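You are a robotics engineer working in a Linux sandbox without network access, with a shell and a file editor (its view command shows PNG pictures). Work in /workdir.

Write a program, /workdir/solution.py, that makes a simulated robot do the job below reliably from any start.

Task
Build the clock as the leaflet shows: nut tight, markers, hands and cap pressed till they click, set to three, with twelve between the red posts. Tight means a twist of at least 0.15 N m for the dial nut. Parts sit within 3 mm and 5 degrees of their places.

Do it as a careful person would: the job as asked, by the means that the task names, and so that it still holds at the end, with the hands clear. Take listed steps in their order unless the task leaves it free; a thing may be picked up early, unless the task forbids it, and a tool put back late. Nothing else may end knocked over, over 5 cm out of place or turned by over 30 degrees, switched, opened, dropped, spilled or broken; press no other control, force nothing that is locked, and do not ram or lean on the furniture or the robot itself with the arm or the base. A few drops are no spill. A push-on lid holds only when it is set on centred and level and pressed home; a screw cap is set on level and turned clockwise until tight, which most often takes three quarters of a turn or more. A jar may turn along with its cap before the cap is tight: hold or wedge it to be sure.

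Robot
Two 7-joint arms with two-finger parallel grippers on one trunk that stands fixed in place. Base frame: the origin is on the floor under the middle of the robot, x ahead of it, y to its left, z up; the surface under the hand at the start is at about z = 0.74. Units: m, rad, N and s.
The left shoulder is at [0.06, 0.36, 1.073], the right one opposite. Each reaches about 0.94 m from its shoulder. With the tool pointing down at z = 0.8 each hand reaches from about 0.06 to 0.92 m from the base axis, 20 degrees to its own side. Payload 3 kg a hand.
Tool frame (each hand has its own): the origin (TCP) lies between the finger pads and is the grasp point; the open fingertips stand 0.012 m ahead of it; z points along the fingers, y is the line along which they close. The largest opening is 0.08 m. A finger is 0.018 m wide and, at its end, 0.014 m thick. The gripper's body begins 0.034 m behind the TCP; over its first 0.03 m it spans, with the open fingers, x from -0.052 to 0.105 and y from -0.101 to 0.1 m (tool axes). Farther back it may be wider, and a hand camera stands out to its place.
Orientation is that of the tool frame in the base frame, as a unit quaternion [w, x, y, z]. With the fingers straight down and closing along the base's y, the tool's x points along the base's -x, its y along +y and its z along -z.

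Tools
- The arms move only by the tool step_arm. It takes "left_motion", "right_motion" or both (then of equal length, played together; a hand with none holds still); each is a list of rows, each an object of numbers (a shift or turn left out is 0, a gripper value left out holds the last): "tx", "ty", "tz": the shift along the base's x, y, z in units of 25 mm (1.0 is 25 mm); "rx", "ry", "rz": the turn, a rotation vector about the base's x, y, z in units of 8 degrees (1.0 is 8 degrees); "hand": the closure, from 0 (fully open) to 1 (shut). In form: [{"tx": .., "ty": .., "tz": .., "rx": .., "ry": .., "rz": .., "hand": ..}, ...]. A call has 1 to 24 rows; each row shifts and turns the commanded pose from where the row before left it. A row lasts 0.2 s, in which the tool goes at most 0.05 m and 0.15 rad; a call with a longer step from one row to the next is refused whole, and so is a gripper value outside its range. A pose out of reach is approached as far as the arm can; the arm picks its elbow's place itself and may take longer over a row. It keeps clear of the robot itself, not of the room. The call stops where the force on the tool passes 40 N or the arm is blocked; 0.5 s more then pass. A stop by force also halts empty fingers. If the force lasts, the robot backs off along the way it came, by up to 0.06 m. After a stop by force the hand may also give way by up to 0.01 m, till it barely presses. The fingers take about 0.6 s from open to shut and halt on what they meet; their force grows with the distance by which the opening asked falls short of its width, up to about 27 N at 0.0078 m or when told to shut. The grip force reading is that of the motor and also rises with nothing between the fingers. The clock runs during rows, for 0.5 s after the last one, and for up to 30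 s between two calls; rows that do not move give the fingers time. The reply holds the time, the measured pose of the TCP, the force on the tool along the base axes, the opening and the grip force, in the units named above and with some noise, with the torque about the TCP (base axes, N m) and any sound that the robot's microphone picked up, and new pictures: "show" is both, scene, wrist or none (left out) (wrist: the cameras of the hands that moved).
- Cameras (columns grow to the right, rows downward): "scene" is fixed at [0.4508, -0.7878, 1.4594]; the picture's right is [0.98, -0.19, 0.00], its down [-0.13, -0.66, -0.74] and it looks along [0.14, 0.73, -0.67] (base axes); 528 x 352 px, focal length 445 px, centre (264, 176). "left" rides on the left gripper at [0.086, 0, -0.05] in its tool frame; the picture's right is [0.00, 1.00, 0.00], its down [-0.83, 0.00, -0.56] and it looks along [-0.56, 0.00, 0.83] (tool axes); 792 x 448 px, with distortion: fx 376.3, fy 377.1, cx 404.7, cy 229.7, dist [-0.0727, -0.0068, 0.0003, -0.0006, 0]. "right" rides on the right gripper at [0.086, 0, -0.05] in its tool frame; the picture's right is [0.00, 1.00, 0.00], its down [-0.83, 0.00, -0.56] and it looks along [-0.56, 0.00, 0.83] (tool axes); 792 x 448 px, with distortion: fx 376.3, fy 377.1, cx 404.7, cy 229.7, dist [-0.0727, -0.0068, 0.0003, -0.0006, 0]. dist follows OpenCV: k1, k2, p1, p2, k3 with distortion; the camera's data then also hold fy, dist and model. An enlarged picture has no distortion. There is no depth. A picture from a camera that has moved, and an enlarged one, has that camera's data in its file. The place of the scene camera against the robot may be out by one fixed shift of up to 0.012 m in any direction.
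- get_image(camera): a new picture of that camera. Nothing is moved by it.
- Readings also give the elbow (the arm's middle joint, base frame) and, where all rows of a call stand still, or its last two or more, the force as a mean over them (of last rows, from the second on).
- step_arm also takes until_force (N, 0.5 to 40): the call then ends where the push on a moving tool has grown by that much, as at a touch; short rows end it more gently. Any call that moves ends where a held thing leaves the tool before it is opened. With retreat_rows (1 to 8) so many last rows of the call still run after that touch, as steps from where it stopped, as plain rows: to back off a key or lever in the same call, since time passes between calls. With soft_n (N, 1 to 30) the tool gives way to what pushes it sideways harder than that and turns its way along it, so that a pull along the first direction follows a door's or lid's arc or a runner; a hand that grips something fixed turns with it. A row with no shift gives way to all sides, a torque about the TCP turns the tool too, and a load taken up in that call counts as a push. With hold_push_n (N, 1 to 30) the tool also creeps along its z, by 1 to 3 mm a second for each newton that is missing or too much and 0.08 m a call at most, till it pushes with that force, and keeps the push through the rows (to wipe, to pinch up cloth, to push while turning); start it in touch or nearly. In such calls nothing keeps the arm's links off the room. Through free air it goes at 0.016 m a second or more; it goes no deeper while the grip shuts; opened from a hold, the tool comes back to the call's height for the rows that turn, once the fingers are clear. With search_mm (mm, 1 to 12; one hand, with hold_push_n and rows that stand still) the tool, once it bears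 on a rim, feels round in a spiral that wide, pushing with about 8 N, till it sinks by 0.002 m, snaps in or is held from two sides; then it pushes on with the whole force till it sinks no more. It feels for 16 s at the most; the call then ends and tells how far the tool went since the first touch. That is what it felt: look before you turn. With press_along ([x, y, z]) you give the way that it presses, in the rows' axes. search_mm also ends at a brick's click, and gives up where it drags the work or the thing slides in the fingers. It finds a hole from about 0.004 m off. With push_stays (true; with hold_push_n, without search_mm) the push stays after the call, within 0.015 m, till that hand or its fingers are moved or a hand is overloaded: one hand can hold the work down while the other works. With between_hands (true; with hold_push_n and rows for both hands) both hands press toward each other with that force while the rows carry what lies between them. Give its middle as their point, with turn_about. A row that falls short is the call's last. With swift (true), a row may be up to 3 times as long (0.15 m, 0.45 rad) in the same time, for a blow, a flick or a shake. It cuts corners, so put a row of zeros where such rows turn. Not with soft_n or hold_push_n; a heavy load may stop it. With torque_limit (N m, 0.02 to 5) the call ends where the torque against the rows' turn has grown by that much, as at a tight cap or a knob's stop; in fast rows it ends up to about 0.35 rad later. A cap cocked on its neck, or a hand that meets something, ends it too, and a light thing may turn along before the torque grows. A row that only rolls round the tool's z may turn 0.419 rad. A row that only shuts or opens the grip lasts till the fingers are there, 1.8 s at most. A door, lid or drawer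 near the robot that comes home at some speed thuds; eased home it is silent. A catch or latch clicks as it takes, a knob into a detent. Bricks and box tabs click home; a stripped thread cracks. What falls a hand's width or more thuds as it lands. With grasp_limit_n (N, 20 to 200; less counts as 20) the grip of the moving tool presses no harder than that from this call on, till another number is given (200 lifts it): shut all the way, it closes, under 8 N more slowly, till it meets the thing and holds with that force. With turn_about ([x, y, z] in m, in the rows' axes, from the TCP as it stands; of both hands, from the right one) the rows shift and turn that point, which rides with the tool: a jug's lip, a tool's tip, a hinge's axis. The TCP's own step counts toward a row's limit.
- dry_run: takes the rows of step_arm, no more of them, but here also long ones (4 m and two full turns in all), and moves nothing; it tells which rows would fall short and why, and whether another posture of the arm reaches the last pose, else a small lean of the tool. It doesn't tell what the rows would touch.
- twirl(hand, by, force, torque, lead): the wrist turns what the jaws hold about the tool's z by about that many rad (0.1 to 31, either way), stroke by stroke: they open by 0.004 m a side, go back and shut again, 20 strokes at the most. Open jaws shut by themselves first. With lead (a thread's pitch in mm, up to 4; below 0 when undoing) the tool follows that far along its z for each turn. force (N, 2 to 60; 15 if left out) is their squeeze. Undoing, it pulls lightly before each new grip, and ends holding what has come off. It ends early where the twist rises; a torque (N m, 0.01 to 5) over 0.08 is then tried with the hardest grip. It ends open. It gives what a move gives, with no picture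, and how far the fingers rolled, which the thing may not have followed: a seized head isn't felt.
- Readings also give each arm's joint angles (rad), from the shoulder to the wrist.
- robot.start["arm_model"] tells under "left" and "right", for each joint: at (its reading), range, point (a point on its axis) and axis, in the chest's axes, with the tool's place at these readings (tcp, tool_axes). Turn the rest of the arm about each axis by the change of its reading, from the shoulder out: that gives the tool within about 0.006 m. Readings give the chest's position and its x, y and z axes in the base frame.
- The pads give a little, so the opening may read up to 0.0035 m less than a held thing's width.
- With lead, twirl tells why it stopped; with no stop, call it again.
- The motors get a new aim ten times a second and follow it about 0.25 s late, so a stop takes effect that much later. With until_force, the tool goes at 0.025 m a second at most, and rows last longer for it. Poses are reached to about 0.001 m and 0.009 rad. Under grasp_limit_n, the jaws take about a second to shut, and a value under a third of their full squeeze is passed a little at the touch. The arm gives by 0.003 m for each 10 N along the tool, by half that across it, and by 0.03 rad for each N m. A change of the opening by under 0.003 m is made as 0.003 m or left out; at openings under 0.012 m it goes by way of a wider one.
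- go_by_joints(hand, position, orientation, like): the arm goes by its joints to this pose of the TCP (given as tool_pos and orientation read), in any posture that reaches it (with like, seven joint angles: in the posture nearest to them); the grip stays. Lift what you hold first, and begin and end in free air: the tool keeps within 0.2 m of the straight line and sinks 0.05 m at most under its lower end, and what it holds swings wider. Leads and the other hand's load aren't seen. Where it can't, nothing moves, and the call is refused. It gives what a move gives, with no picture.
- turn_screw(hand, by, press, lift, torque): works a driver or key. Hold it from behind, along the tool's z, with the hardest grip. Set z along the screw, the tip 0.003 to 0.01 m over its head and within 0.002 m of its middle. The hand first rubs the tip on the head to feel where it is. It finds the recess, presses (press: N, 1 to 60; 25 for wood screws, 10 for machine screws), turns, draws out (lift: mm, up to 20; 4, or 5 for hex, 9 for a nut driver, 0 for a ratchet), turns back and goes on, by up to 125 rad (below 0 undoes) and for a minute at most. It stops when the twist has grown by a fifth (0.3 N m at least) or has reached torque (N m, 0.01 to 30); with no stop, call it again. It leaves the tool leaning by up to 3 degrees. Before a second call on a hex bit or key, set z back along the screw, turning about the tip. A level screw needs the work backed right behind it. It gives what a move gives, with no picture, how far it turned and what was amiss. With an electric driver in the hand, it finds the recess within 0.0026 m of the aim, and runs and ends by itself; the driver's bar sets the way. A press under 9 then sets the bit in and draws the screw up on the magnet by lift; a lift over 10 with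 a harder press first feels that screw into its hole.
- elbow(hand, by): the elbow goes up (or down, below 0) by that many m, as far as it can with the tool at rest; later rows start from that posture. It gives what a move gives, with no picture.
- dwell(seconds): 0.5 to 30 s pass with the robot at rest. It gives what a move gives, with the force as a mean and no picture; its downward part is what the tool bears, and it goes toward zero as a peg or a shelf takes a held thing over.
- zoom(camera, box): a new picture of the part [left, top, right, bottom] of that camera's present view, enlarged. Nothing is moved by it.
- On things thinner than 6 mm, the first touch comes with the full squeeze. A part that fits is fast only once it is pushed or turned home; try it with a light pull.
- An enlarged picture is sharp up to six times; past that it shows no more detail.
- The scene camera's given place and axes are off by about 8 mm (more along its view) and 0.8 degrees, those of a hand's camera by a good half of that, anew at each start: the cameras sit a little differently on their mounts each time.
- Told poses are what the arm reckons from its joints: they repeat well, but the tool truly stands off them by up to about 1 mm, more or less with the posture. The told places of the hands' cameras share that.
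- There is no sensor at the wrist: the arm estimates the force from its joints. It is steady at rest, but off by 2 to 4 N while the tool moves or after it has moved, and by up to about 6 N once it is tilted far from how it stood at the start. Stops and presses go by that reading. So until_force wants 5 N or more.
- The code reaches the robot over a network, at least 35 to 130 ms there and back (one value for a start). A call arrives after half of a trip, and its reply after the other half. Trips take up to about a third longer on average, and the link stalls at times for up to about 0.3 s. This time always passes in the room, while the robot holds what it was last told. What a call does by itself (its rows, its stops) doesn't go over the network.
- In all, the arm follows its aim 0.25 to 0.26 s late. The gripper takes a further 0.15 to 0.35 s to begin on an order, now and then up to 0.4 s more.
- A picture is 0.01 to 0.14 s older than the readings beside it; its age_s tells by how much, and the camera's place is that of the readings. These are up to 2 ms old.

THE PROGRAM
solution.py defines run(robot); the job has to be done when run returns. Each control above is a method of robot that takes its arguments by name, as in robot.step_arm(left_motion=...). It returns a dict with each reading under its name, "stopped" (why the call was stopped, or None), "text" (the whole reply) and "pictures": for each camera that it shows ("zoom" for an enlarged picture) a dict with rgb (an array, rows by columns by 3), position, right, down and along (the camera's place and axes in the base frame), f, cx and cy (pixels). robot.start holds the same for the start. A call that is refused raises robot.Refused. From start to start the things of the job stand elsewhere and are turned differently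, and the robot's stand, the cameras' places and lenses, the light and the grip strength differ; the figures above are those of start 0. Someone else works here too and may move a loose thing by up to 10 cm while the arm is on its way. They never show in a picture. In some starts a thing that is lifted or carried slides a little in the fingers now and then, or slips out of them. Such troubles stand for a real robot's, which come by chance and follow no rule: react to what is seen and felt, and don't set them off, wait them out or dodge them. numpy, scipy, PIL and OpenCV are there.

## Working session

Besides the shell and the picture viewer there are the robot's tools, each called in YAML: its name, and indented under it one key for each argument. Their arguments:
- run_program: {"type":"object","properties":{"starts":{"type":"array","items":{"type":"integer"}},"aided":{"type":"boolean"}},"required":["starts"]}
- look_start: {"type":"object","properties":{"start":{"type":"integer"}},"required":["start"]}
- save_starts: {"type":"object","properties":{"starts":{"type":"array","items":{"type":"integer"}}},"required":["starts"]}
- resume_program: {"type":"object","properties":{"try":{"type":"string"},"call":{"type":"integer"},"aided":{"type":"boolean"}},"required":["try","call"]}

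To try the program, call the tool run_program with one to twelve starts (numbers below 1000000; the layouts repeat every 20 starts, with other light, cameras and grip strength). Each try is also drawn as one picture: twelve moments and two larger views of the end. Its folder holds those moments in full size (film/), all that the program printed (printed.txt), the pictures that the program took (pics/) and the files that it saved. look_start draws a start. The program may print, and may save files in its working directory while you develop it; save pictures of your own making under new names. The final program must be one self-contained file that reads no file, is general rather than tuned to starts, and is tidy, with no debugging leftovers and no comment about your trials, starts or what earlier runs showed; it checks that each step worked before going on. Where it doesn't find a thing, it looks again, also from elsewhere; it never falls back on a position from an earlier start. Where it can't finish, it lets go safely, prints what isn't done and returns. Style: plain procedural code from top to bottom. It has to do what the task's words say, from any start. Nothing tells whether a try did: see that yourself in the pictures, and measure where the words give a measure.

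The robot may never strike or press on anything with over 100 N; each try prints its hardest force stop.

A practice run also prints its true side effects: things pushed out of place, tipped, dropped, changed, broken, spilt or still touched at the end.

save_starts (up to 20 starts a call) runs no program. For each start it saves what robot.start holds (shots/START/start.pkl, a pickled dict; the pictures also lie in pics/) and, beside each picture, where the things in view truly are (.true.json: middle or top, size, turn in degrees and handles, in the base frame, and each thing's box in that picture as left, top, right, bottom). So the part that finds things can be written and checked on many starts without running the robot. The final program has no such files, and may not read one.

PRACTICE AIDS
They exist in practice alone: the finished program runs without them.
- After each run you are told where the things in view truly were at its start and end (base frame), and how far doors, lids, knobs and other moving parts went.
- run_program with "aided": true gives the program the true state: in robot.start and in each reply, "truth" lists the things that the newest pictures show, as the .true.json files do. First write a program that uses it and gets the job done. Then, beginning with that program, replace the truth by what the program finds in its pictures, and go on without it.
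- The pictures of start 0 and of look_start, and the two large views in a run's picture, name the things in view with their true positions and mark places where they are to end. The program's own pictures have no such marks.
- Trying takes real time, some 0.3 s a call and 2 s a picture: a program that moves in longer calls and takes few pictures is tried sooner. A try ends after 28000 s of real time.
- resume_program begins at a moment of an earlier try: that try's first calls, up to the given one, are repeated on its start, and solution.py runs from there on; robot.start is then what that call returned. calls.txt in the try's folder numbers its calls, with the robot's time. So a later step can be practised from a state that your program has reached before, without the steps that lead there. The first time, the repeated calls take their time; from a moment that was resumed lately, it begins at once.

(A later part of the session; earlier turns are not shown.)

```bash
cd /workdir && cat dev/p4_handle.py dev/p5_movement.py dev/p9_run.py
```

```text
# ---------------------------------------------------------------- getting about and looking around

CARRY = 140 * MM  # the height above the table at which the tool travels
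PARKING = {"left": (0.5, 0.35, 1.2), "right": (0.36, -0.44, 1.05)}
LOOKOUTS = {"left": ((0.53, 0.17, 1.02, 22), (0.42, 0.17, 1.02, 22), (0.6, 0.2, 1.02, 15), (0.48, -0.04, 1.04, 22)),
            "right": ((0.51, -0.3, 1.08, 22), (0.42, -0.33, 1.02, 22), (0.6, -0.35, 1.02, 15), (0.48, -0.1, 1.04, 22))}
CALIBRATION_VIEWS = ((-70, 12, 0.22), (0, -8, 0.27), (0, 18, 0.2), (80, 25, 0.2), (160, 12, 0.22))  # yaw, pitch, range


def other(hand):
    return HANDS[hand == "left"]


def rise(hand):
    """Straight up to the travelling height."""
    for _ in range(2):
        short = W.table + CARRY - W.aim[hand][2]
        if short > 3 * MM:
            lift(hand, short, 0.2)


def swing(hand, goal):
    """Turns the tool on the spot by the last joint alone, and sets the elbow upright over the arm."""
    joints, angle = reading(hand, "joint angles"), azimuth(hand, goal)
    like = [-SIDE[hand] * angle, joints[1], 0.0, joints[3], 0.0, joints[5], SIDE[hand] * (goal[3] - angle)]
    x, y, z, w = Rotation.from_matrix(tool_frame(goal)[:3, :3]).as_quat().tolist()
    try:
        reply = note(W.robot.go_by_joints(hand=hand, position=goal[:3].tolist(), orientation=[w, x, y, z],
                                          like=[float(joint) for joint in like]))
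    except W.robot.Refused:
        print("   swing refused", hand, goal, joints)
        move(hand, goal)
        return
    W.aim[hand] = goal.copy()
    if reply["stopped"]:
        W.aim[hand] = pose_now(hand)
        raise Trouble(f"a turn was stopped: {reply['stopped']}")


def cross(hand, goal):
    """A move high above the table. Big turns by rows would swing the elbow out, so they are left to the wrist."""
    unturned = goal.copy()
    unturned[3] = W.aim[hand][3] + azimuth(hand, goal) - azimuth(hand, W.aim[hand])
    small = abs(goal[3] - unturned[3]) < 50 * DEG
    if small or np.abs(unturned - W.aim[hand]).max() > 2 * MM:
        move(hand, goal if small else unturned)
    if abs(reading(hand, "joint angles")[2]) > 0.3:
        high = raised(goal, max(0.0, W.table + 0.22 - goal[2]))
        move(hand, raised(W.aim[hand], high[2] - goal[2]))
        swing(hand, high)
        move(hand, goal)
    elif not small:
        swing(hand, goal)


def park(hand):
    goal = pose_at(PARKING[hand])
    if np.abs(W.aim[hand] - goal).max() > 0.02:
        rise(hand)
        cross(hand, goal)


def travel(hand, goal):
    """Up, across and down to a tool pose, with the other hand out of the way."""
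    park(other(hand))
    if apart(goal, W.aim[hand]) > 15 * MM or np.abs(goal[3:] - W.aim[hand][3:]).max() > 10 * DEG:
        rise(hand)
        cross(hand, raised(goal, max(0.0, W.table + CARRY - goal[2])))
        if goal[2] > W.table + CARRY - MM:
            return
    move(hand, goal)


def lookout(hand, index):
    *position, pitch = LOOKOUTS[hand][index]
    return pose_at(position, 0.0, pitch * DEG)


def look_around(hand):
    """Yields wide pictures of the table: the latest ones first, then new ones from place after place."""
    yield from sorted(W.views[::-1], key=lambda view: view.hand != hand)[:4]
    for looker in (hand, other(hand)):
        for index in range(len(LOOKOUTS[looker])):
            travel(looker, lookout(looker, index))
            W.views.append(wide_view(looker))
            yield W.views[-1]


def calibration_marks(view):
    """The panel's holes for the right camera, the markers in their rack for the left one."""
    if view.hand == "right":
        panel = find_panel(view, W.table + PANEL_ON_BLOCK)
        if panel is None:
            return [], []
        panel[:3, 3] = on_level(view, project(view, panel[:3, 3]), W.table + PANEL_ON_BLOCK)
        outlines = [partial(hole_outline, hole_kind(hour)) for hour in range(12)]
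        return outlines, place(panel, hole_places())
    markers = [(name, pose) for name in ("small marker", "large marker") for pose in find_parts(view, name)]
    middle = np.median([pose[:3, 3] for _, pose in markers] or [np.zeros(3)], 0)
    markers = [(name, pose) for name, pose in markers if apart(pose[:3, 3], middle) < 0.13]
    if len(markers) < 6:
        return [], []
    pixels = project(view, [pose[:3, 3] for _, pose in markers])
    return ([partial(round_outline, PARTS[name]) for name, _ in markers],
            on_level(view, pixels, W.table + PARTS["small marker"].top))


def calibrate(hand):
    """Finds how a camera really sits on its hand, by looking at the same marks from all round."""
    for index in (0, 1, 0, 2, 3):
        W.mount[hand] = W.told_mount[hand]
        travel(hand, lookout(hand, index))
        overview = wide_view(hand)
        outlines, marks = calibration_marks(overview)
        if not outlines:
            continue
        views = []
        for yaw, pitch, distance in CALIBRATION_VIEWS:
            yaw = yaw if hand == "right" else -yaw - 20
            travel(hand, viewpoint(hand, np.mean(marks, 0), distance, yaw * DEG, pitch * DEG))
            views.append(close_view(hand, marks, 25 * MM))
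        marks, spread = solve_mount(views, outlines, marks, size_known=hand == "right")
        if spread < 0.5 * MM:
            W.mount_doubt[hand] = 1.5 * MM
            overview.camera = overview.tool @ W.mount[hand]
            W.views.append(overview)
            if hand == "right":
                W.table = marks[0, 2] - PANEL_ON_BLOCK
            return
    raise Trouble(f"the {hand} camera could not be calibrated")


# ---------------------------------------------------------------- gripping and feeling

def touch_down(hand, z, force=6.0, step=1.0 * MM):
    """Lowers the tool slowly to the height z. Returns whether it touched something on the way."""
    goal = raised(W.aim[hand], z - W.aim[hand][2])
    return play(lines({hand: goal}, step / 0.2), until_force=force) is not None


def grip(hand, width):
    """Shuts the jaws. Returns whether they stand as on a thing of this width."""
    set_jaws(hand, 0)
    return width - 4.5 * MM < opening(hand) < width + 1.5 * MM


def hold(hand, name, pose):
    """Notes that the jaws have gripped a thing that stands at this pose."""
    W.held = SimpleNamespace(hand=hand, name=name, pose=inverse(tool_now(hand)) @ pose, opening=opening(hand),
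                             give=1.3 * MM if name == "rubber washer" else 2.5 * MM, spoiled=False)


def let_go(room=10 * MM):
    hand, W.held = W.held.hand, None
    set_jaws(hand, opening(hand) + room)
    lift(hand, 30 * MM)


def push(hand, force, seconds=1.6, **options):
    """Presses straight down with this force."""
    rows = {hand + "_motion": [row()] * round(seconds / 0.2)}
    note(W.robot.step_arm(**rows, hold_push_n=force, press_along=[0, 0, -1], **options))
    W.aim[hand] = pose_now(hand)


def clearance(pose, floor):
    """How far the hand's body and camera stay from the clock and from a level floor at this tool pose."""
    points = place(tool_frame(pose), HAND_POINTS)
    local = place(inverse(W.cradle), points)
    level = np.abs(local[:, :2]).max(1)
    return min(points[:, 2].min() - floor, *(np.maximum(level - half, local[:, 2] - top).min() for half, top in CLOCK_STEPS))


def yaw_choices(hand, position, yaws):
    """The given yaws and their full turns that the wrist can take at this place, nearest to neutral first."""
    choices = [wrap(yaw) + turns * 2 * np.pi for yaw in yaws for turns in (-1, 0, 1)]
    return sorted((yaw for yaw in choices if spare_roll(hand, pose_at(position, yaw)) > 8 * DEG), key=abs)


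# ---------------------------------------------------------------- the movement

def cradle_guesses(hand):
    if W.cradle is not None:
        yield W.cradle
    for view in look_around(hand):
        rough = find_cradle(view)
        if rough is not None:
            yield rough


def measure_cradle(hand):
    """Takes a close look at the cradle, and looks around for it if it is not where it was. What it bears moves with it."""
    for rough in cradle_guesses(hand):
        travel(hand, viewpoint(hand, rough[:3, 3] + 30 * MM * UP, 0.27, 0.0, 15 * DEG))
        view = close_view(hand, place(rough, [(x, y, SEAT) for x in (-0.1, 0.1) for y in (-0.1, 0.1)]), 20 * MM)
        start = upright(np.r_[rough[:2, 3], W.table], bearing(rough[:, 0]))
        pose = search([view], cradle_outline, turned(start, np.arange(-4, 5) * DEG), 8 * MM, MM)[0]
        pose, seen = fit([view], cradle_outline, pose, doubts(2 * MM, 0.3 * MM, 2 * DEG), 1.5 * MM)
        print("   cradle", pose[:3, 3] * 1000, round(bearing(pose[:, 0]) / DEG, 1), round(seen, 2))
        if seen > 0.5:
            W.cradle = pose
            W.movement = pose @ frame(POCKET_FLOOR * UP)
            W.panel = pose @ frame((SEAT + PANEL_THICKNESS) * UP)
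            return
    raise Trouble("the cradle was not found")


def measure_movement(hand, rough):
    """The movement's pose from two sides, or None."""
    views = []
    for yaw in (-45, 45):
        poses = [viewpoint(hand, rough[:3, 3] + 20 * MM * UP, 0.2, yaw * DEG, pitch * DEG) for pitch in (5, 12, 19, 26)]
        travel(hand, min(poses, key=partial(cramped, hand)))
        views.append(close_view(hand, rough[:3, 3] + 20 * MM * UP, 60 * MM))
    pose, seen = fit_movement(views, rough)
    print("   movement", pose[:3, 3] * 1000, turn_vector(pose[:3, :3]) / DEG, round(seen, 2))
    return pose if seen > 0.65 else None


def take_movement(hand, pose):
    """Grips the movement by its bush; the jaws close along its lean, which sets it upright."""
    lean, yaw = lean_of(pose), bearing(pose[:, 0])
    yaws = bearing(pose[:, 2]) + np.array([-90, 90]) * DEG if lean > 4 * DEG else np.arange(0, 360, 15) * DEG
    change, tips = bearing(W.cradle[:, 0]) - yaw, CASE_HEIGHT + 6 * MM + 18 * MM * np.tan(lean)
    position = place(pose, [0, 0, tips + 4 * MM]) + (FINGERTIP - 4 * MM) * UP
    options = [(max(abs(first), abs(second)) + 5 * abs(pitch) + cramped(hand, pose_at(position, first, pitch)) / MM, first, pitch)
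               for first in yaw_choices(hand, position, yaws) for pitch in np.array([0, 6, -6, 12, -12, 18]) * DEG
               for second in yaw_choices(hand, W.cradle[:3, 3], [first + change])]
    if not options:
        raise Trouble("the wrist cannot turn the movement to the notch")
    goal = pose_at(position, *min(options)[1:])
    set_jaws(hand, 26 * MM)
    travel(hand, raised(goal, 45 * MM))
    view = close_view(hand, pose[:3, 3] + 20 * MM * UP, 50 * MM)
    seen = fit([view], movement_outline, pose, doubts(2 * MM), 2 * MM)[1]
    if seen < 0.55 or touch_down(hand, goal[2], step=3 * MM) or pose_now(hand)[2] > goal[2] + 3 * MM or not grip(hand, 2 * SHAFT[0][0]):
        raise Trouble("the movement could not be gripped")
    hold(hand, "movement", upright(goal[:3] - (tips + FINGERTIP) * UP, yaw))
    move(hand, raised(goal, 30 * MM), 0.05)
    rise(hand)


def measure_held_movement():
    """Measures again how the movement sits in the jaws."""
    hand, held = W.held.hand, W.held.pose
    view = close_view(hand, place(tool_now(hand) @ held, [0, 0, 20 * MM]), 50 * MM)
    poses = turned(view.tool @ held, np.arange(-12, 13, 3) * DEG)
    pose = search([view], movement_outline, poses, 8 * MM, MM, view.tool[:3, [0, 2]].T)[0]
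    pose, seen = fit([view], movement_outline, pose, doubts(2 * MM, 3 * MM, 5 * DEG, 4 * DEG), 2 * MM)
    change = inverse(view.tool @ held) @ pose
    print("   held movement", change[:3, 3] * 1000, turn_vector(change[:3, :3]) / DEG, round(seen, 2))
    if seen > 0.5:
        W.held.pose = inverse(view.tool) @ pose


def tool_for(goal):
    """The tool pose that brings the held thing to this pose."""
    hand = W.held.hand
    pose = tool_pose(goal @ inverse(W.held.pose), 0.0)
    choices = yaw_choices(hand, pose[:3], [pose[3]])
    pose[3] = min(choices, key=lambda yaw: abs(yaw - W.aim[hand][3])) if choices else pose[3]
    return pose


def locate_movement(hand):
    for view in look_around(hand):
        for rough in find_movements(view):
            pose = measure_movement(hand, rough)
            if pose is not None:
                return pose
    raise Trouble("the movement was not found")


def in_pocket(pose):
    off = inverse(W.movement) @ pose
    return np.linalg.norm(off[:3, 3]) < 2.5 * MM and np.linalg.norm(turn_vector(off[:3, :3])) < 4 * DEG


def lower_movement():
    """Lays the held movement into the cradle's pocket, with its hanger in the notch on the red side."""
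    hand = W.held.hand
    measure_held_movement()
    travel(hand, raised(tool_for(W.movement), 40 * MM))
    view = close_view(hand, place(W.cradle, [(x, y, SEAT) for x in (-0.1, 0.1) for y in (-0.1, 0.1)]), 20 * MM)
    corners = [(x, y, z) for x in (-32 * MM, 50 * MM) for y in (-32 * MM, 32 * MM) for z in (0, CASE_HEIGHT)]
    hide(view, place(view.tool @ W.held.pose, corners))
    pose = search([view], cradle_outline, [W.cradle], 4 * MM, MM)[0]
    pose, seen = fit([view], cradle_outline, pose, doubts(MM, yaw=DEG), 1.5 * MM, 0.25)
    print("   cradle again", (pose - W.cradle)[:3, 3] * 1000, round(seen, 2))
    if seen < 0.55 or apart(pose[:3, 3], W.cradle[:3, 3]) > 2 * MM:
        raise Trouble("the cradle is not where it was")
    measure_held_movement()
    goal = tool_for(W.movement)
    move(hand, raised(goal, 9 * MM), 0.1)
    touch_down(hand, goal[2] - 4 * MM)
    print("   movement down", (pose_now(hand) - goal)[:3] * 1000)
    let_go()


def seat_movement():
    hand = "right"
    if W.cradle is None:
        measure_cradle(hand)
    pose = locate_movement(hand) if W.held is None else None
    for _ in range(3):
        if W.held is None:
            if in_pocket(pose):
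                W.lost = None
                return
            take_movement(hand, pose)
        lower_movement()
        pose = measure_movement(hand, W.movement)
        if pose is None:
            raise Trouble("the movement is not in the cradle")
    raise Trouble("the movement does not sit in its pocket")


# ---------------------------------------------------------------- the job

def lift_hands():
    """Takes both hands up; one that holds nothing opens first."""
    rest()
    for hand in HANDS:
        follow_wrist(hand)
        if W.aim[hand][2] < W.table + CARRY - 3 * MM and (W.held is None or W.held.hand != hand):
            set_jaws(hand, min(opening(hand) + 8 * MM, FULL_OPENING))
        rise(hand)
        if np.abs(W.aim[hand][4:]).max() > 30 * DEG:
            move(hand, pose_at(W.aim[hand][:3], W.aim[hand][3]))


def regroup():
    """After a trouble: the hands up, and a fresh look at where the clock stands."""
    W.views.clear()
    lift_hands()
    if W.cradle is not None:
        measure_cradle(W.held.hand if W.held else hand_for(W.cradle[:3, 3] + 0.1 * UP))


def inspect_clock():
    """Checks from above that the markers and the cap are in their places and that the hands show three o'clock."""
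    view = view_dial(hand_for(shaft_point(SHAFT[-1][1])), [(0, 40, -40)[W.attempt % 3] * DEG])
    for name, foot in [(hole_kind(hour), hole_point(hour)) for hour in range(12)] + [("cap", seat_point("cap"))]:
        part = PARTS[name]
        score = search([view], partial(round_outline, part), [upright(foot + part.height * UP)], 2 * MM, 0.5 * MM)[1]
        print("   final", name[:3], round(score, 2))
        if score < 0.35:
            raise Trouble(f"a {name} is not in its place")
    for name, hour in HOURS.items():
        error = abs(blade_error(view, name))
        print(f"The {name} is {error / DEG:.1f} degrees off {hour}.")
        if error > 5 * DEG:
            raise Trouble(f"the {name} does not point to {hour}")


def persist(name, step):
    """Tries a step until it has worked. Returns whether it has."""
    W.clicked = False
    for W.attempt in range(6):
        try:
            if W.attempt:
                regroup()
            step()
            return True
        except (Trouble, W.robot.Refused) as trouble:
            print(f"TROUBLE {name}: {trouble}")
    return False


STEPS = [("calibrating the right camera", partial(calibrate, "right")),
         ("calibrating the left camera", partial(calibrate, "left")),
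         ("movement", seat_movement),
         ("rubber washer", partial(fit_washer, "rubber washer")),
         ("panel", seat_panel),
         ("brass washer", partial(fit_washer, "brass washer")),
         ("dial nut", tighten_nut),
         *[(f"large marker {count + 1}", partial(set_marker, "large marker")) for count in range(4)],
         *[(f"small marker {count + 1}", partial(set_marker, "small marker")) for count in range(8)],
         ("hour hand", partial(fit_hand, "hour hand", "right")),
         ("minute hand", partial(fit_hand, "minute hand", "left")),
         ("cap", fit_cap),
         ("last look at the clock", inspect_clock)]


def stand_back():
    """Sets down what a hand may still hold, and takes both hands away from the clock."""
    def free_hand():
        if W.held is not None and W.held.name == "movement":
            touch_down(W.held.hand, W.table + FINGERTIP + CASE_HEIGHT, step=4 * MM)
            let_go()
        elif W.held is not None:
            set_down()

    for action in (free_hand, free_hand, lift_hands, partial(park, "left"), partial(park, "right")):
        try:
            action()
        except (Trouble, W.robot.Refused) as trouble:
            print(f"While standing back: {trouble}")


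def run(robot):
    begin(robot)
    undone = [name for name, _ in dropwhile(lambda step: persist(*step), STEPS)]
    stand_back()
    print("Not done: " + ", ".join(undone) if undone else "The clock is built and set to three.")
```

```bash
cd /workdir && cat dev/p6_parts.py
```

```text
# ---------------------------------------------------------------- finding and picking up the round parts

def part_size(part):
    return part.blade[-1][0] if len(part.blade) else part.radius


def part_doubts(part, level, height):
    return doubts(level, height, 3 * DEG if len(part.blade) else 0.0)


def part_corners(part, pose, margin=0.0):
    """Points round a part's body and round the end of its pin."""
    rings = [ring(part.radius + margin, z, 12) for z in (margin, -part.height - margin)]
    return place(pose, np.vstack(rings + [ring(part.pin_radius, -part.height - part.pin, 12)])[:, :3])


def hide_part(view, part, pose, margin=MM):
    hide(view, part_corners(part, pose, margin))
    if len(part.blade):
        hide(view, place(pose, [(x, side * (y + margin), -part.height) for x, y in [(0, 4 * MM), *part.blade] for side in (-1, 1)]))


def over_clock(point, half=PANEL_HALF):
    return np.abs(place(inverse(W.panel), point)[:2]).max() < half


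def look_poses(hand, spot, distance, pitch):
    """Tool poses from which a hand can look at a spot, within its reach and away from the trunk and the room's sides."""
    poses = [viewpoint(hand, spot, distance, yaw * DEG, pitch) for yaw in (0, -30, 30, -60, 60, -90, 90)]
    return [pose for pose in poses if spare_reach(hand, pose) > 5 * MM and spare_roll(hand, pose) > 8 * DEG
            and not cramped(hand, pose) and pose[0] > 0.33 and place(tool_frame(pose), HAND_POINTS)[:, 1].max() < 0.5]


def examine(hand, name, spot):
    """Looks from two sides for a part that lies in any way near a spot. Returns its pose, or None."""
    part, views = PARTS[name], []
    inward = np.clip(bearing(W.cradle[:3, 3] - spot), -45 * DEG, 45 * DEG)
    pairs = [(abs(a[3] + b[3] - 2 * inward) + abs(b[3] - a[3] - 90 * DEG) + 9 * (looker != hand), looker, a, b)
             for looker in HANDS for a, b in permutations(look_poses(looker, spot, 0.2, 15 * DEG), 2) if b[3] - a[3] > 50 * DEG]
    if not pairs:
        return None
    _, hand, *poses = min(pairs, key=lambda pair: pair[0])
    for pose in poses:
        travel(hand, pose)
        views.append(close_view(hand, spot, part_size(part) + 22 * MM))
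    pose, score = fit_stray(views, part, spot)
    tint = looks_like(views, name, pose)
    print("   stray", name, spot * 1000, middle_of(part, pose) * 1000, round(lean_of(pose) / DEG), round(bearing(-pose[:, 2]) / DEG), round(score, 2), tint)
    if score < 0.61 or not tint:
        return None
    W.examined = SimpleNamespace(pose=pose, views=views)
    for view in views:
        hide_part(view, part, pose, 1.5 * MM)
        view.edges = cv2.dilate(np.uint8(np.abs(edge_field(view.shade, view.clear)) > 0.3), np.ones((7, 7), np.uint8))
    return pose


def is_examined(pose):
    return W.examined is not None and W.examined.pose is pose


def strays(name, view, near, within):
    """Yields the poses of parts that have fallen or been moved to within some distance of a point, likeliest first."""
    part, spots = PARTS[name], []
    on_panel = W.panel[2, 3] + part.height / 2
    for spot in find_patches(view, name, W.table + BOARD + part.height)[:40]:
        higher = on_level(view, project(view, spot), on_panel)
        spots.append(higher if W.panel_seated and over_clock(higher) else spot)
    for lifted in (0, part.pin) if W.panel_seated else ():
        poses = find_parts(view, name, on_panel + part.height / 2 + lifted)
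        spots += [middle_of(part, pose) for pose in poses if over_clock(pose[:3, 3])]
    done = [(hole_point(hour), 11 * MM) for hour in W.filled]
    done += [(W.panel[:3, 3], 25 * MM)] * (name in ("large marker", "small marker", "minute hand"))
    found = [spot_stray(view, part, spot) for spot in spots if apart(spot, near) < within and is_in_front(spot)]
    for spot, score in sorted(found, key=lambda item: apart(item[0], near) / within / 4 - item[1])[:6 + len(done)]:
        if score > 0.55 and all(apart(spot, point) > reach for point, reach in done + W.dismissed):
            W.dismissed.append((spot, 10 * MM))
            pose = examine(view.hand, name, spot)
            if pose is not None and all(apart(pose[:3, 3], point) > 4 * MM for point, _ in done):
                yield pose


def is_in_front(point):
    """Whether a point lies well in front of the leaflet, which stands behind the cradle, or to its side."""
    return point[0] < W.cradle[0, 3] + 135 * MM or point[1] > W.cradle[1, 3] + 0.2


def sightings(name, hand):
    """Yields rough poses of loose parts of this kind: near where one was lost or put, then as laid out, then anywhere."""
    spot, W.lost, W.dismissed, views, tried = W.lost, None, [], [], []
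    if spot is not None:
        if W.taken is not None and apart(spot, W.taken[:3, 3]) < 15 * MM:
            yield W.taken
        for pose in look_poses(hand, np.r_[spot[:2], W.table + 30 * MM], 0.27, 22 * DEG)[::3]:
            travel(hand, pose)
            yield from strays(name, wide_view(hand), spot, 0.2)
    for view in look_around(hand):
        views.append(view)
        for pose in find_parts(view, name)[:3] if any(view is known for known in W.views) else ():
            if (is_in_front(pose[:3, 3]) or likeness([view], partial(round_outline, PARTS[name]), pose) > 0.7) and sum(
                    apart(pose[:3, 3], point) < 5 * MM for point in tried) < 2:
                tried.append(pose[:3, 3])
                yield pose
                W.views.clear()
                break
    for view in views[::-1]:
        yield from strays(name, view, W.cradle[:3, 3] if spot is None else spot, 0.6)


def measure_part(hand, name, rough, yaw):
    """Comes down over a part that seems upright, looking at it from two heights. Returns its pose, or None."""
    part, pose, views = PARTS[name], rough, []
    outline = partial(round_outline, part)
    for height, span in ((max(W.table + CARRY - rough[2, 3], 80 * MM), 12 * MM), (FINGERTIP + 22 * MM, 6 * MM)):
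        travel(hand, pose_at(pose[:3, 3] + height * UP, yaw))
        views.append(close_view(hand, place(pose, [(0, 0, 0), (part_size(part), 0, 0)]), part.radius + span + 4 * MM))
        pose = search(views[-1:], partial(round_outline, without_blade(part)), [pose], span, 0.5 * MM)[0]
        if len(part.blade):
            pose = aim_blade(views[-1:], part, pose, 25)[0]
        doubt = part_doubts(part, MM, 0) + doubts(ray=along_ray(views[-1], pose[:3, 3], 3 * MM))
        pose = fit(views[-1:], outline, pose, doubt)[0]
        score = likeness(views[-1:], outline, pose)
        print("   part", name, pose[:3, 3] * 1000, round(score, 2), tint_fits(views[-1], name, pose))
        if score < 0.5:
            return None
    both = fit(views, outline, pose, part_doubts(part, 2 * MM, 3 * MM), 2 * MM)[0]
    z = (both[2, 3] + 2 * rough[2, 3]) / 3 if abs(both[2, 3] - rough[2, 3]) < 3 * MM else both[2, 3]
    pose[:3, 3] = on_level(views[-1], project(views[-1], pose[:3, 3]), z)
    detailed = partial(fallen_outline, part)
    if part.pin and evidence(views, detailed, flipped(part, both)) > 0.9 * evidence(views, detailed, both):
        closer = examine(hand, name, middle_of(part, pose))
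        pose = pose if closer is None or is_upright(part, closer) else closer
    return pose if looks_like(views, name, pose) else None


def is_upright(part, pose):
    return lean_of(pose) < 9 * DEG or (part.bore and not len(part.blade) and lean_of(pose) > 171 * DEG)


def grip_pose(part, pose, yaw, pitch=0.0, aside=0.0):
    """The tool pose for gripping a part. A lying one is taken at the pads' edge, so that its foot stands out."""
    if is_upright(part, pose) and not pitch:
        return pose_at(middle_of(part, pose) + (part.height / 2 + FINGERTIP - part.grip) * UP + aside * heading(yaw), yaw)
    goal = pose_at(np.zeros(3), yaw, pitch)
    axes, middle = tool_frame(goal)[:3, :3], middle_of(part, pose)
    x = -7 * MM * np.sign(pitch) if pitch else np.clip(aside - 5.5 * MM * (pose[:3, 2] @ axes[:, 0]), -5.5 * MM, 5.5 * MM)
    above = middle[2] - part_corners(part, pose)[:, 2].min() - min(MM, part.height / 8)
    depth = (min(above, 8 * MM) - (9 * MM - abs(x)) * abs(np.sin(pitch))) / np.cos(pitch)
    goal[:3] = middle - axes @ [x, 0, FINGERTIP - depth]
    return goal


def clutter(part, pose, goal):
    """The share of the spots in the fingers' way at which both of the last close looks showed an edge of another thing."""
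    if not is_examined(pose) or over_clock(pose[:3, 3]):
        return 0.0
    across = part.radius + np.arange(0, 20) * MM
    spots = np.stack(np.meshgrid(np.arange(-9, 10) * MM, np.r_[across, -across], np.arange(1, 9) * MM), -1)
    return np.all([lookup(view.edges, project(view, place(tool_frame(goal), spots))) for view in W.examined.views], 0).mean()


def finger_room(part, pose, yaw):
    """How far the open fingers stay from the clock's side or, on top of it, from what is mounted there."""
    middle = middle_of(part, pose)
    fingers = [middle + side * (part.radius + 12 * MM) * heading(yaw + np.pi / 2) for side in (-1, 1)]
    if not over_clock(middle):
        return min(np.abs(place(inverse(W.cradle), finger)[:2]).max() for finger in fingers) - POST[1] - 9 * MM
    things = [(hole_point(hour), PARTS[hole_kind(hour)].radius) for hour in W.filled] + [(W.panel[:3, 3], 11 * MM)]
    return min(apart(finger, point) - radius - 11 * MM for finger in fingers for point, radius in things)


def plan_grip(hand, name, pose, pointing=None):
    """The best yaw, pitch and sideways shift of the tool for gripping a part, or None if the hand cannot get at it."""
    part, position, options = PARTS[name], pose[:3, 3], []
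    floor = part_corners(part, pose)[:, 2].min()
    blade, lying = bearing(pose[:, 0]), 9 * DEG < lean_of(pose) < 171 * DEG
    best_yaw = blade if len(part.blade) else bearing(-pose[:, 2]) if lying else 0.0
    ways = [(pitch * DEG, 0.0) for pitch in (0, 15, -15, 30, 40)] + [(0.0, -5 * MM), (0.0, 5 * MM)] * is_examined(pose)
    for yaw in yaw_choices(hand, position, best_yaw + np.arange(0, 360, 180 if len(part.blade) else 15) * DEG):
        cost = abs(yaw)
        if lying and not len(part.blade):
            cost += {0: 0, 180: 5, 90: 9, 270: 9}.get(round((yaw - best_yaw) / DEG) % 360, 16)
        if pointing is not None and not yaw_choices(hand, W.cradle[:3, 3], [yaw + pointing - blade]):
            cost += 30
        for pitch, aside in ways:
            goal = grip_pose(part, pose, yaw, pitch, aside)
            short = max(0, 4 * MM - clearance(goal, floor)) + max(0, -finger_room(part, pose, yaw)) + cramped(hand, goal) / 5
            failures = sum(np.exp(-(apart(goal, tried) / (5 * MM)) ** 2 - (wrap(yaw - tried[3], np.pi) / (20 * DEG)) ** 2)
                           for tried in W.failed_grips)
            awkward = 13 * bool(pitch) + abs(pitch) + 4 * bool(aside) + 150 * np.sqrt(clutter(part, pose, goal))
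            if spare_reach(hand, goal) > 5 * MM:
                options.append((cost + 5 * short / MM + 20 * failures + awkward, yaw, pitch, aside))
    return min(options)[1:] if options else None


def take_part(hand, name, pose, goal):
    """Comes down on a part with open jaws, grips it and lifts it."""
    part, width = PARTS[name], 0.0
    touched = touch_down(hand, goal[2], step=2 * MM)
    if touched and part.height > 5 * MM:
        lift(hand, 0.7 * MM)
    if pose_now(hand)[2] < goal[2] + max(part.grip / 2, 2.5 * MM):
        set_jaws(hand, 2 * part.radius - 3 * MM if name == "rubber washer" else 0)
        width = opening(hand)
    if not min(2 * part.radius, part.height + part.pin + 20 * MM * bool(part.bore)) - 3.5 * MM < width < 2 * part.radius + 4 * MM:
        W.failed_grips.append(goal)
        W.lost = pose[:3, 3]
        raise Trouble(f"the {name} could not be gripped")
    hold(hand, name, pose)
    W.held.pose[1, 3] -= middle_of(part, W.held.pose)[1]
    W.held.gripped = W.held.pose.copy()
    print("   grip", W.held.pose[:3, 3] * 1000, round(goal[3] / DEG), touched)
    move(hand, raised(W.aim[hand], 10 * MM), 0.025)
    rise(hand)


def set_down():
    """Stands the held part on a free spot, as upright as the wrist can manage, to be taken anew. Washers and hands go back
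    where they were laid out. The others go on the panel's near edge, where the hand has room to lean far over."""
    hand, name, held = W.held.hand, W.held.name, W.held.pose
    part, pitch = PARTS[name], np.arctan2(held[0, 2], -held[2, 2])
    if W.panel_seated and part.height > 5 * MM and not len(part.blade):
        panel = square(W.panel)
        spot = place(panel, [-81 * MM, SIDE[hand] * 52 * MM, 0])
        pitch = 90 * DEG if abs(pitch) > 100 * DEG and abs(wrap(pitch - 140 * DEG)) < 90 * DEG else pitch * (pitch > -45 * DEG)
        yaw = bearing(panel[:, 0]) - SIDE[hand] * np.pi * (pitch > 20 * DEG)
    else:
        home = W.homes.get(name, upright(place(square(W.cradle), [-0.17, 0, part.height])))
        spot, pitch = place(home, -part.height * UP), np.clip(pitch, -20 * DEG, 40 * DEG)
        yaws = bearing(home[:, 0]) + np.array([0, np.pi]) if len(part.blade) else np.arange(0, 360, 30) * DEG
        yaw = max(yaw_choices(hand, spot, yaws), key=lambda yaw: min(clearance(pose_at(spot + 10 * MM * UP, yaw, pitch), 0), 4 * MM))
    goal = pose_at(np.zeros(3), yaw, pitch)
    pose = tool_frame(goal) @ held
    goal[:3] = spot - np.r_[middle_of(part, pose)[:2], part_corners(part, pose)[:, 2].min()]
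    above = np.r_[goal[:2], W.table + CARRY]
    travel(hand, pose_at(above, yaw))
    move(hand, pose_at(above, yaw, pitch))
    move(hand, raised(goal, 12 * MM), 0.1)
    touch_down(hand, goal[2] - 5 * MM, step=1.5 * MM)
    print("   set down", round(pitch / DEG), (pose_now(hand) - goal)[:3] * 1000)
    let_go()
    rise(hand)
    move(hand, pose_at(W.aim[hand][:3], yaw))
    W.lost = spot


def try_to_take(name, hand, pose, pointing):
    """Takes a sighted part. If it lies badly or out of this hand's reach, it is set down in a better way instead.
    Returns whether it was there."""
    part = PARTS[name]
    taker = hand if plan_grip(hand, name, pose, pointing) else other(hand)
    plan = plan_grip(taker, name, pose, pointing)
    if plan is None:
        return False
    yaw, pitch, aside = plan
    direct = is_upright(part, pose) and not pitch and not aside
    if not direct and not is_examined(pose):
        pose = examine(taker, name, middle_of(part, pose))
        return pose is not None and try_to_take(name, hand, pose, pointing)
    set_jaws(taker, 2 * part.radius + 10 * MM)
    if direct:
        rough = upright(middle_of(part, pose) + part.height / 2 * UP, bearing(pose[:, 0]))
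        pose = measure_part(taker, name, rough, yaw)
        if pose is None or not is_upright(part, pose):
            return pose is not None and try_to_take(name, hand, pose, pointing)
        yaw += wrap(bearing(pose[:, 0]) - bearing(rough[:, 0]))
    if is_upright(part, pose) and not over_clock(pose[:3, 3], POST[1]):
        W.homes.setdefault(name, pose)
    goal = grip_pose(part, pose, yaw, pitch, aside)
    if direct:
        travel(taker, raised(goal, part.grip + 5 * MM))
    else:
        print("   plan", taker, round(yaw / DEG), round(pitch / DEG), aside * 1000, round(clutter(part, pose, goal), 3))
        above = np.r_[goal[:2], W.table + CARRY]
        travel(taker, pose_at(above, yaw))
        move(taker, pose_at(above, yaw, pitch))
        touch_down(taker, goal[2] + 25 * MM, step=4 * MM)
    W.taken = pose if direct else None
    for view in W.views:
        hide_part(view, part, pose, 4 * MM)
    take_part(taker, name, pose, goal)
    if abs(W.held.pose[1, 2]) > 0.2 and not len(part.blade):
        W.held.pose = inverse(tool_now(taker)) @ frame(middle_of(part, tool_now(taker) @ W.held.pose) + part.height / 2 * UP)
    if taker != hand or not (direct or name in HOURS and is_upright(part, pose)):
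        set_down()
    return True


def fetch(name, hand, pointing=None):
    """Gets a part of this kind upright into the hand, unless it is still there from an earlier attempt."""
    if W.held is not None and W.held.spoiled:
        set_down()
    for _ in range(5):
        if W.held is not None or not any(try_to_take(name, hand, pose, pointing) for pose in sightings(name, hand)):
            break
    if W.held is None:
        raise Trouble(f"the {name} was not found")


def fit_held(view, part, pose, across, along, tip=0.0):
    """Fits a part between the pads, given how far it may be off across and along the fingers and how far tipped."""
    if len(part.blade):
        aimed, score = aim_blade([view], part, pose, 45)
        pose = aimed if score > 0.3 else pose
    doubt = np.diag([across, 0.4 * MM, along, 0, tip, 3 * DEG * bool(len(part.blade))]) @ np.kron(np.eye(2), view.tool[:3, :3].T)
    return fit([view], partial(round_outline, part), pose, doubt, 1.5 * MM, 0.35)


def fit_slid(view, part, expected, tips):
    """Fits a part that has slid along the fingers and may have tipped by one of these angles."""
    axes = view.tool[:3, :3]
    poses = [frame(slide * axes[:, 2]) @ tipped(expected, tip * axes[:, 1], -part.height / 2 * UP)
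             for tip in tips for slide in np.arange(-3 * MM, 9 * MM, 0.4 * MM)]
    pose = search([view], partial(round_outline, without_blade(part)), poses, 0.4 * MM, 0.4 * MM, [axes[:, 1], np.zeros(3)])[0]
    return fit_held(view, part, pose, 0.5 * MM, 2 * MM, 5 * DEG * (len(tips) > 1))


def measure_held(view):
    """Measures again how the part sits in the jaws, and masks it in the picture."""
    name, expected = W.held.name, view.tool @ W.held.gripped
    part = PARTS[name]
    pose, seen = fit_held(view, part, expected, 2 * MM, 0.1 * MM)
    off = (pose - expected)[:3, 3] @ view.tool[:3, 0]
    pose[:3, 3] -= 0.4 * off * view.tool[:3, 0]
    print("   held", round(off * 1000, 2), (inverse(view.tool) @ pose)[:3, 3] * 1000, round(wrap(bearing(pose[:, 0]) - bearing(expected[:, 0])) / DEG, 1), round(seen, 2))
    seen *= abs(off) < 2 * MM
    for tips, margin in (([0.0], 0.1), (np.arange(-24, 25, 4) * DEG, 0.2)):
        if seen < (0.4 if part.dome else 0.6):
            slid, slid_seen = fit_slid(view, part, expected, tips)
            print("   SLID?", view.tool[:3, :3].T @ (middle_of(part, slid) - middle_of(part, expected)) * 1000, round(lean_of(slid) / DEG), round(slid_seen, 2))
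            if slid_seen > max(seen + margin, 0.55):
                pose, seen, W.held.gripped = slid, slid_seen, inverse(view.tool) @ slid
    if seen < 0.35 or not tint_fits(view, name, pose):
        W.held.spoiled = True
        raise Trouble(f"the {name} is not to be made out in the fingers")
    W.held.pose = inverse(view.tool) @ pose
    hide_part(view, part, pose)


def tool_with(position, yaw):
    """The tool pose at this yaw that has the held part upright, with the middle of its foot at a position."""
    pose = pose_at(np.zeros(3), yaw)
    axis = (tool_frame(pose) @ W.held.pose)[:3, 2]
    pose[4:] = np.cross(axis, UP)[:2] / np.sinc(np.arccos(np.clip(axis[2], -1, 1)) / np.pi)
    pose[:3] = position - place(tool_frame(pose) @ W.held.pose, [0, 0, -PARTS[W.held.name].height])
    return pose


def held_point():
    return place(tool_now(W.held.hand), W.held.pose[:3, 3])
```

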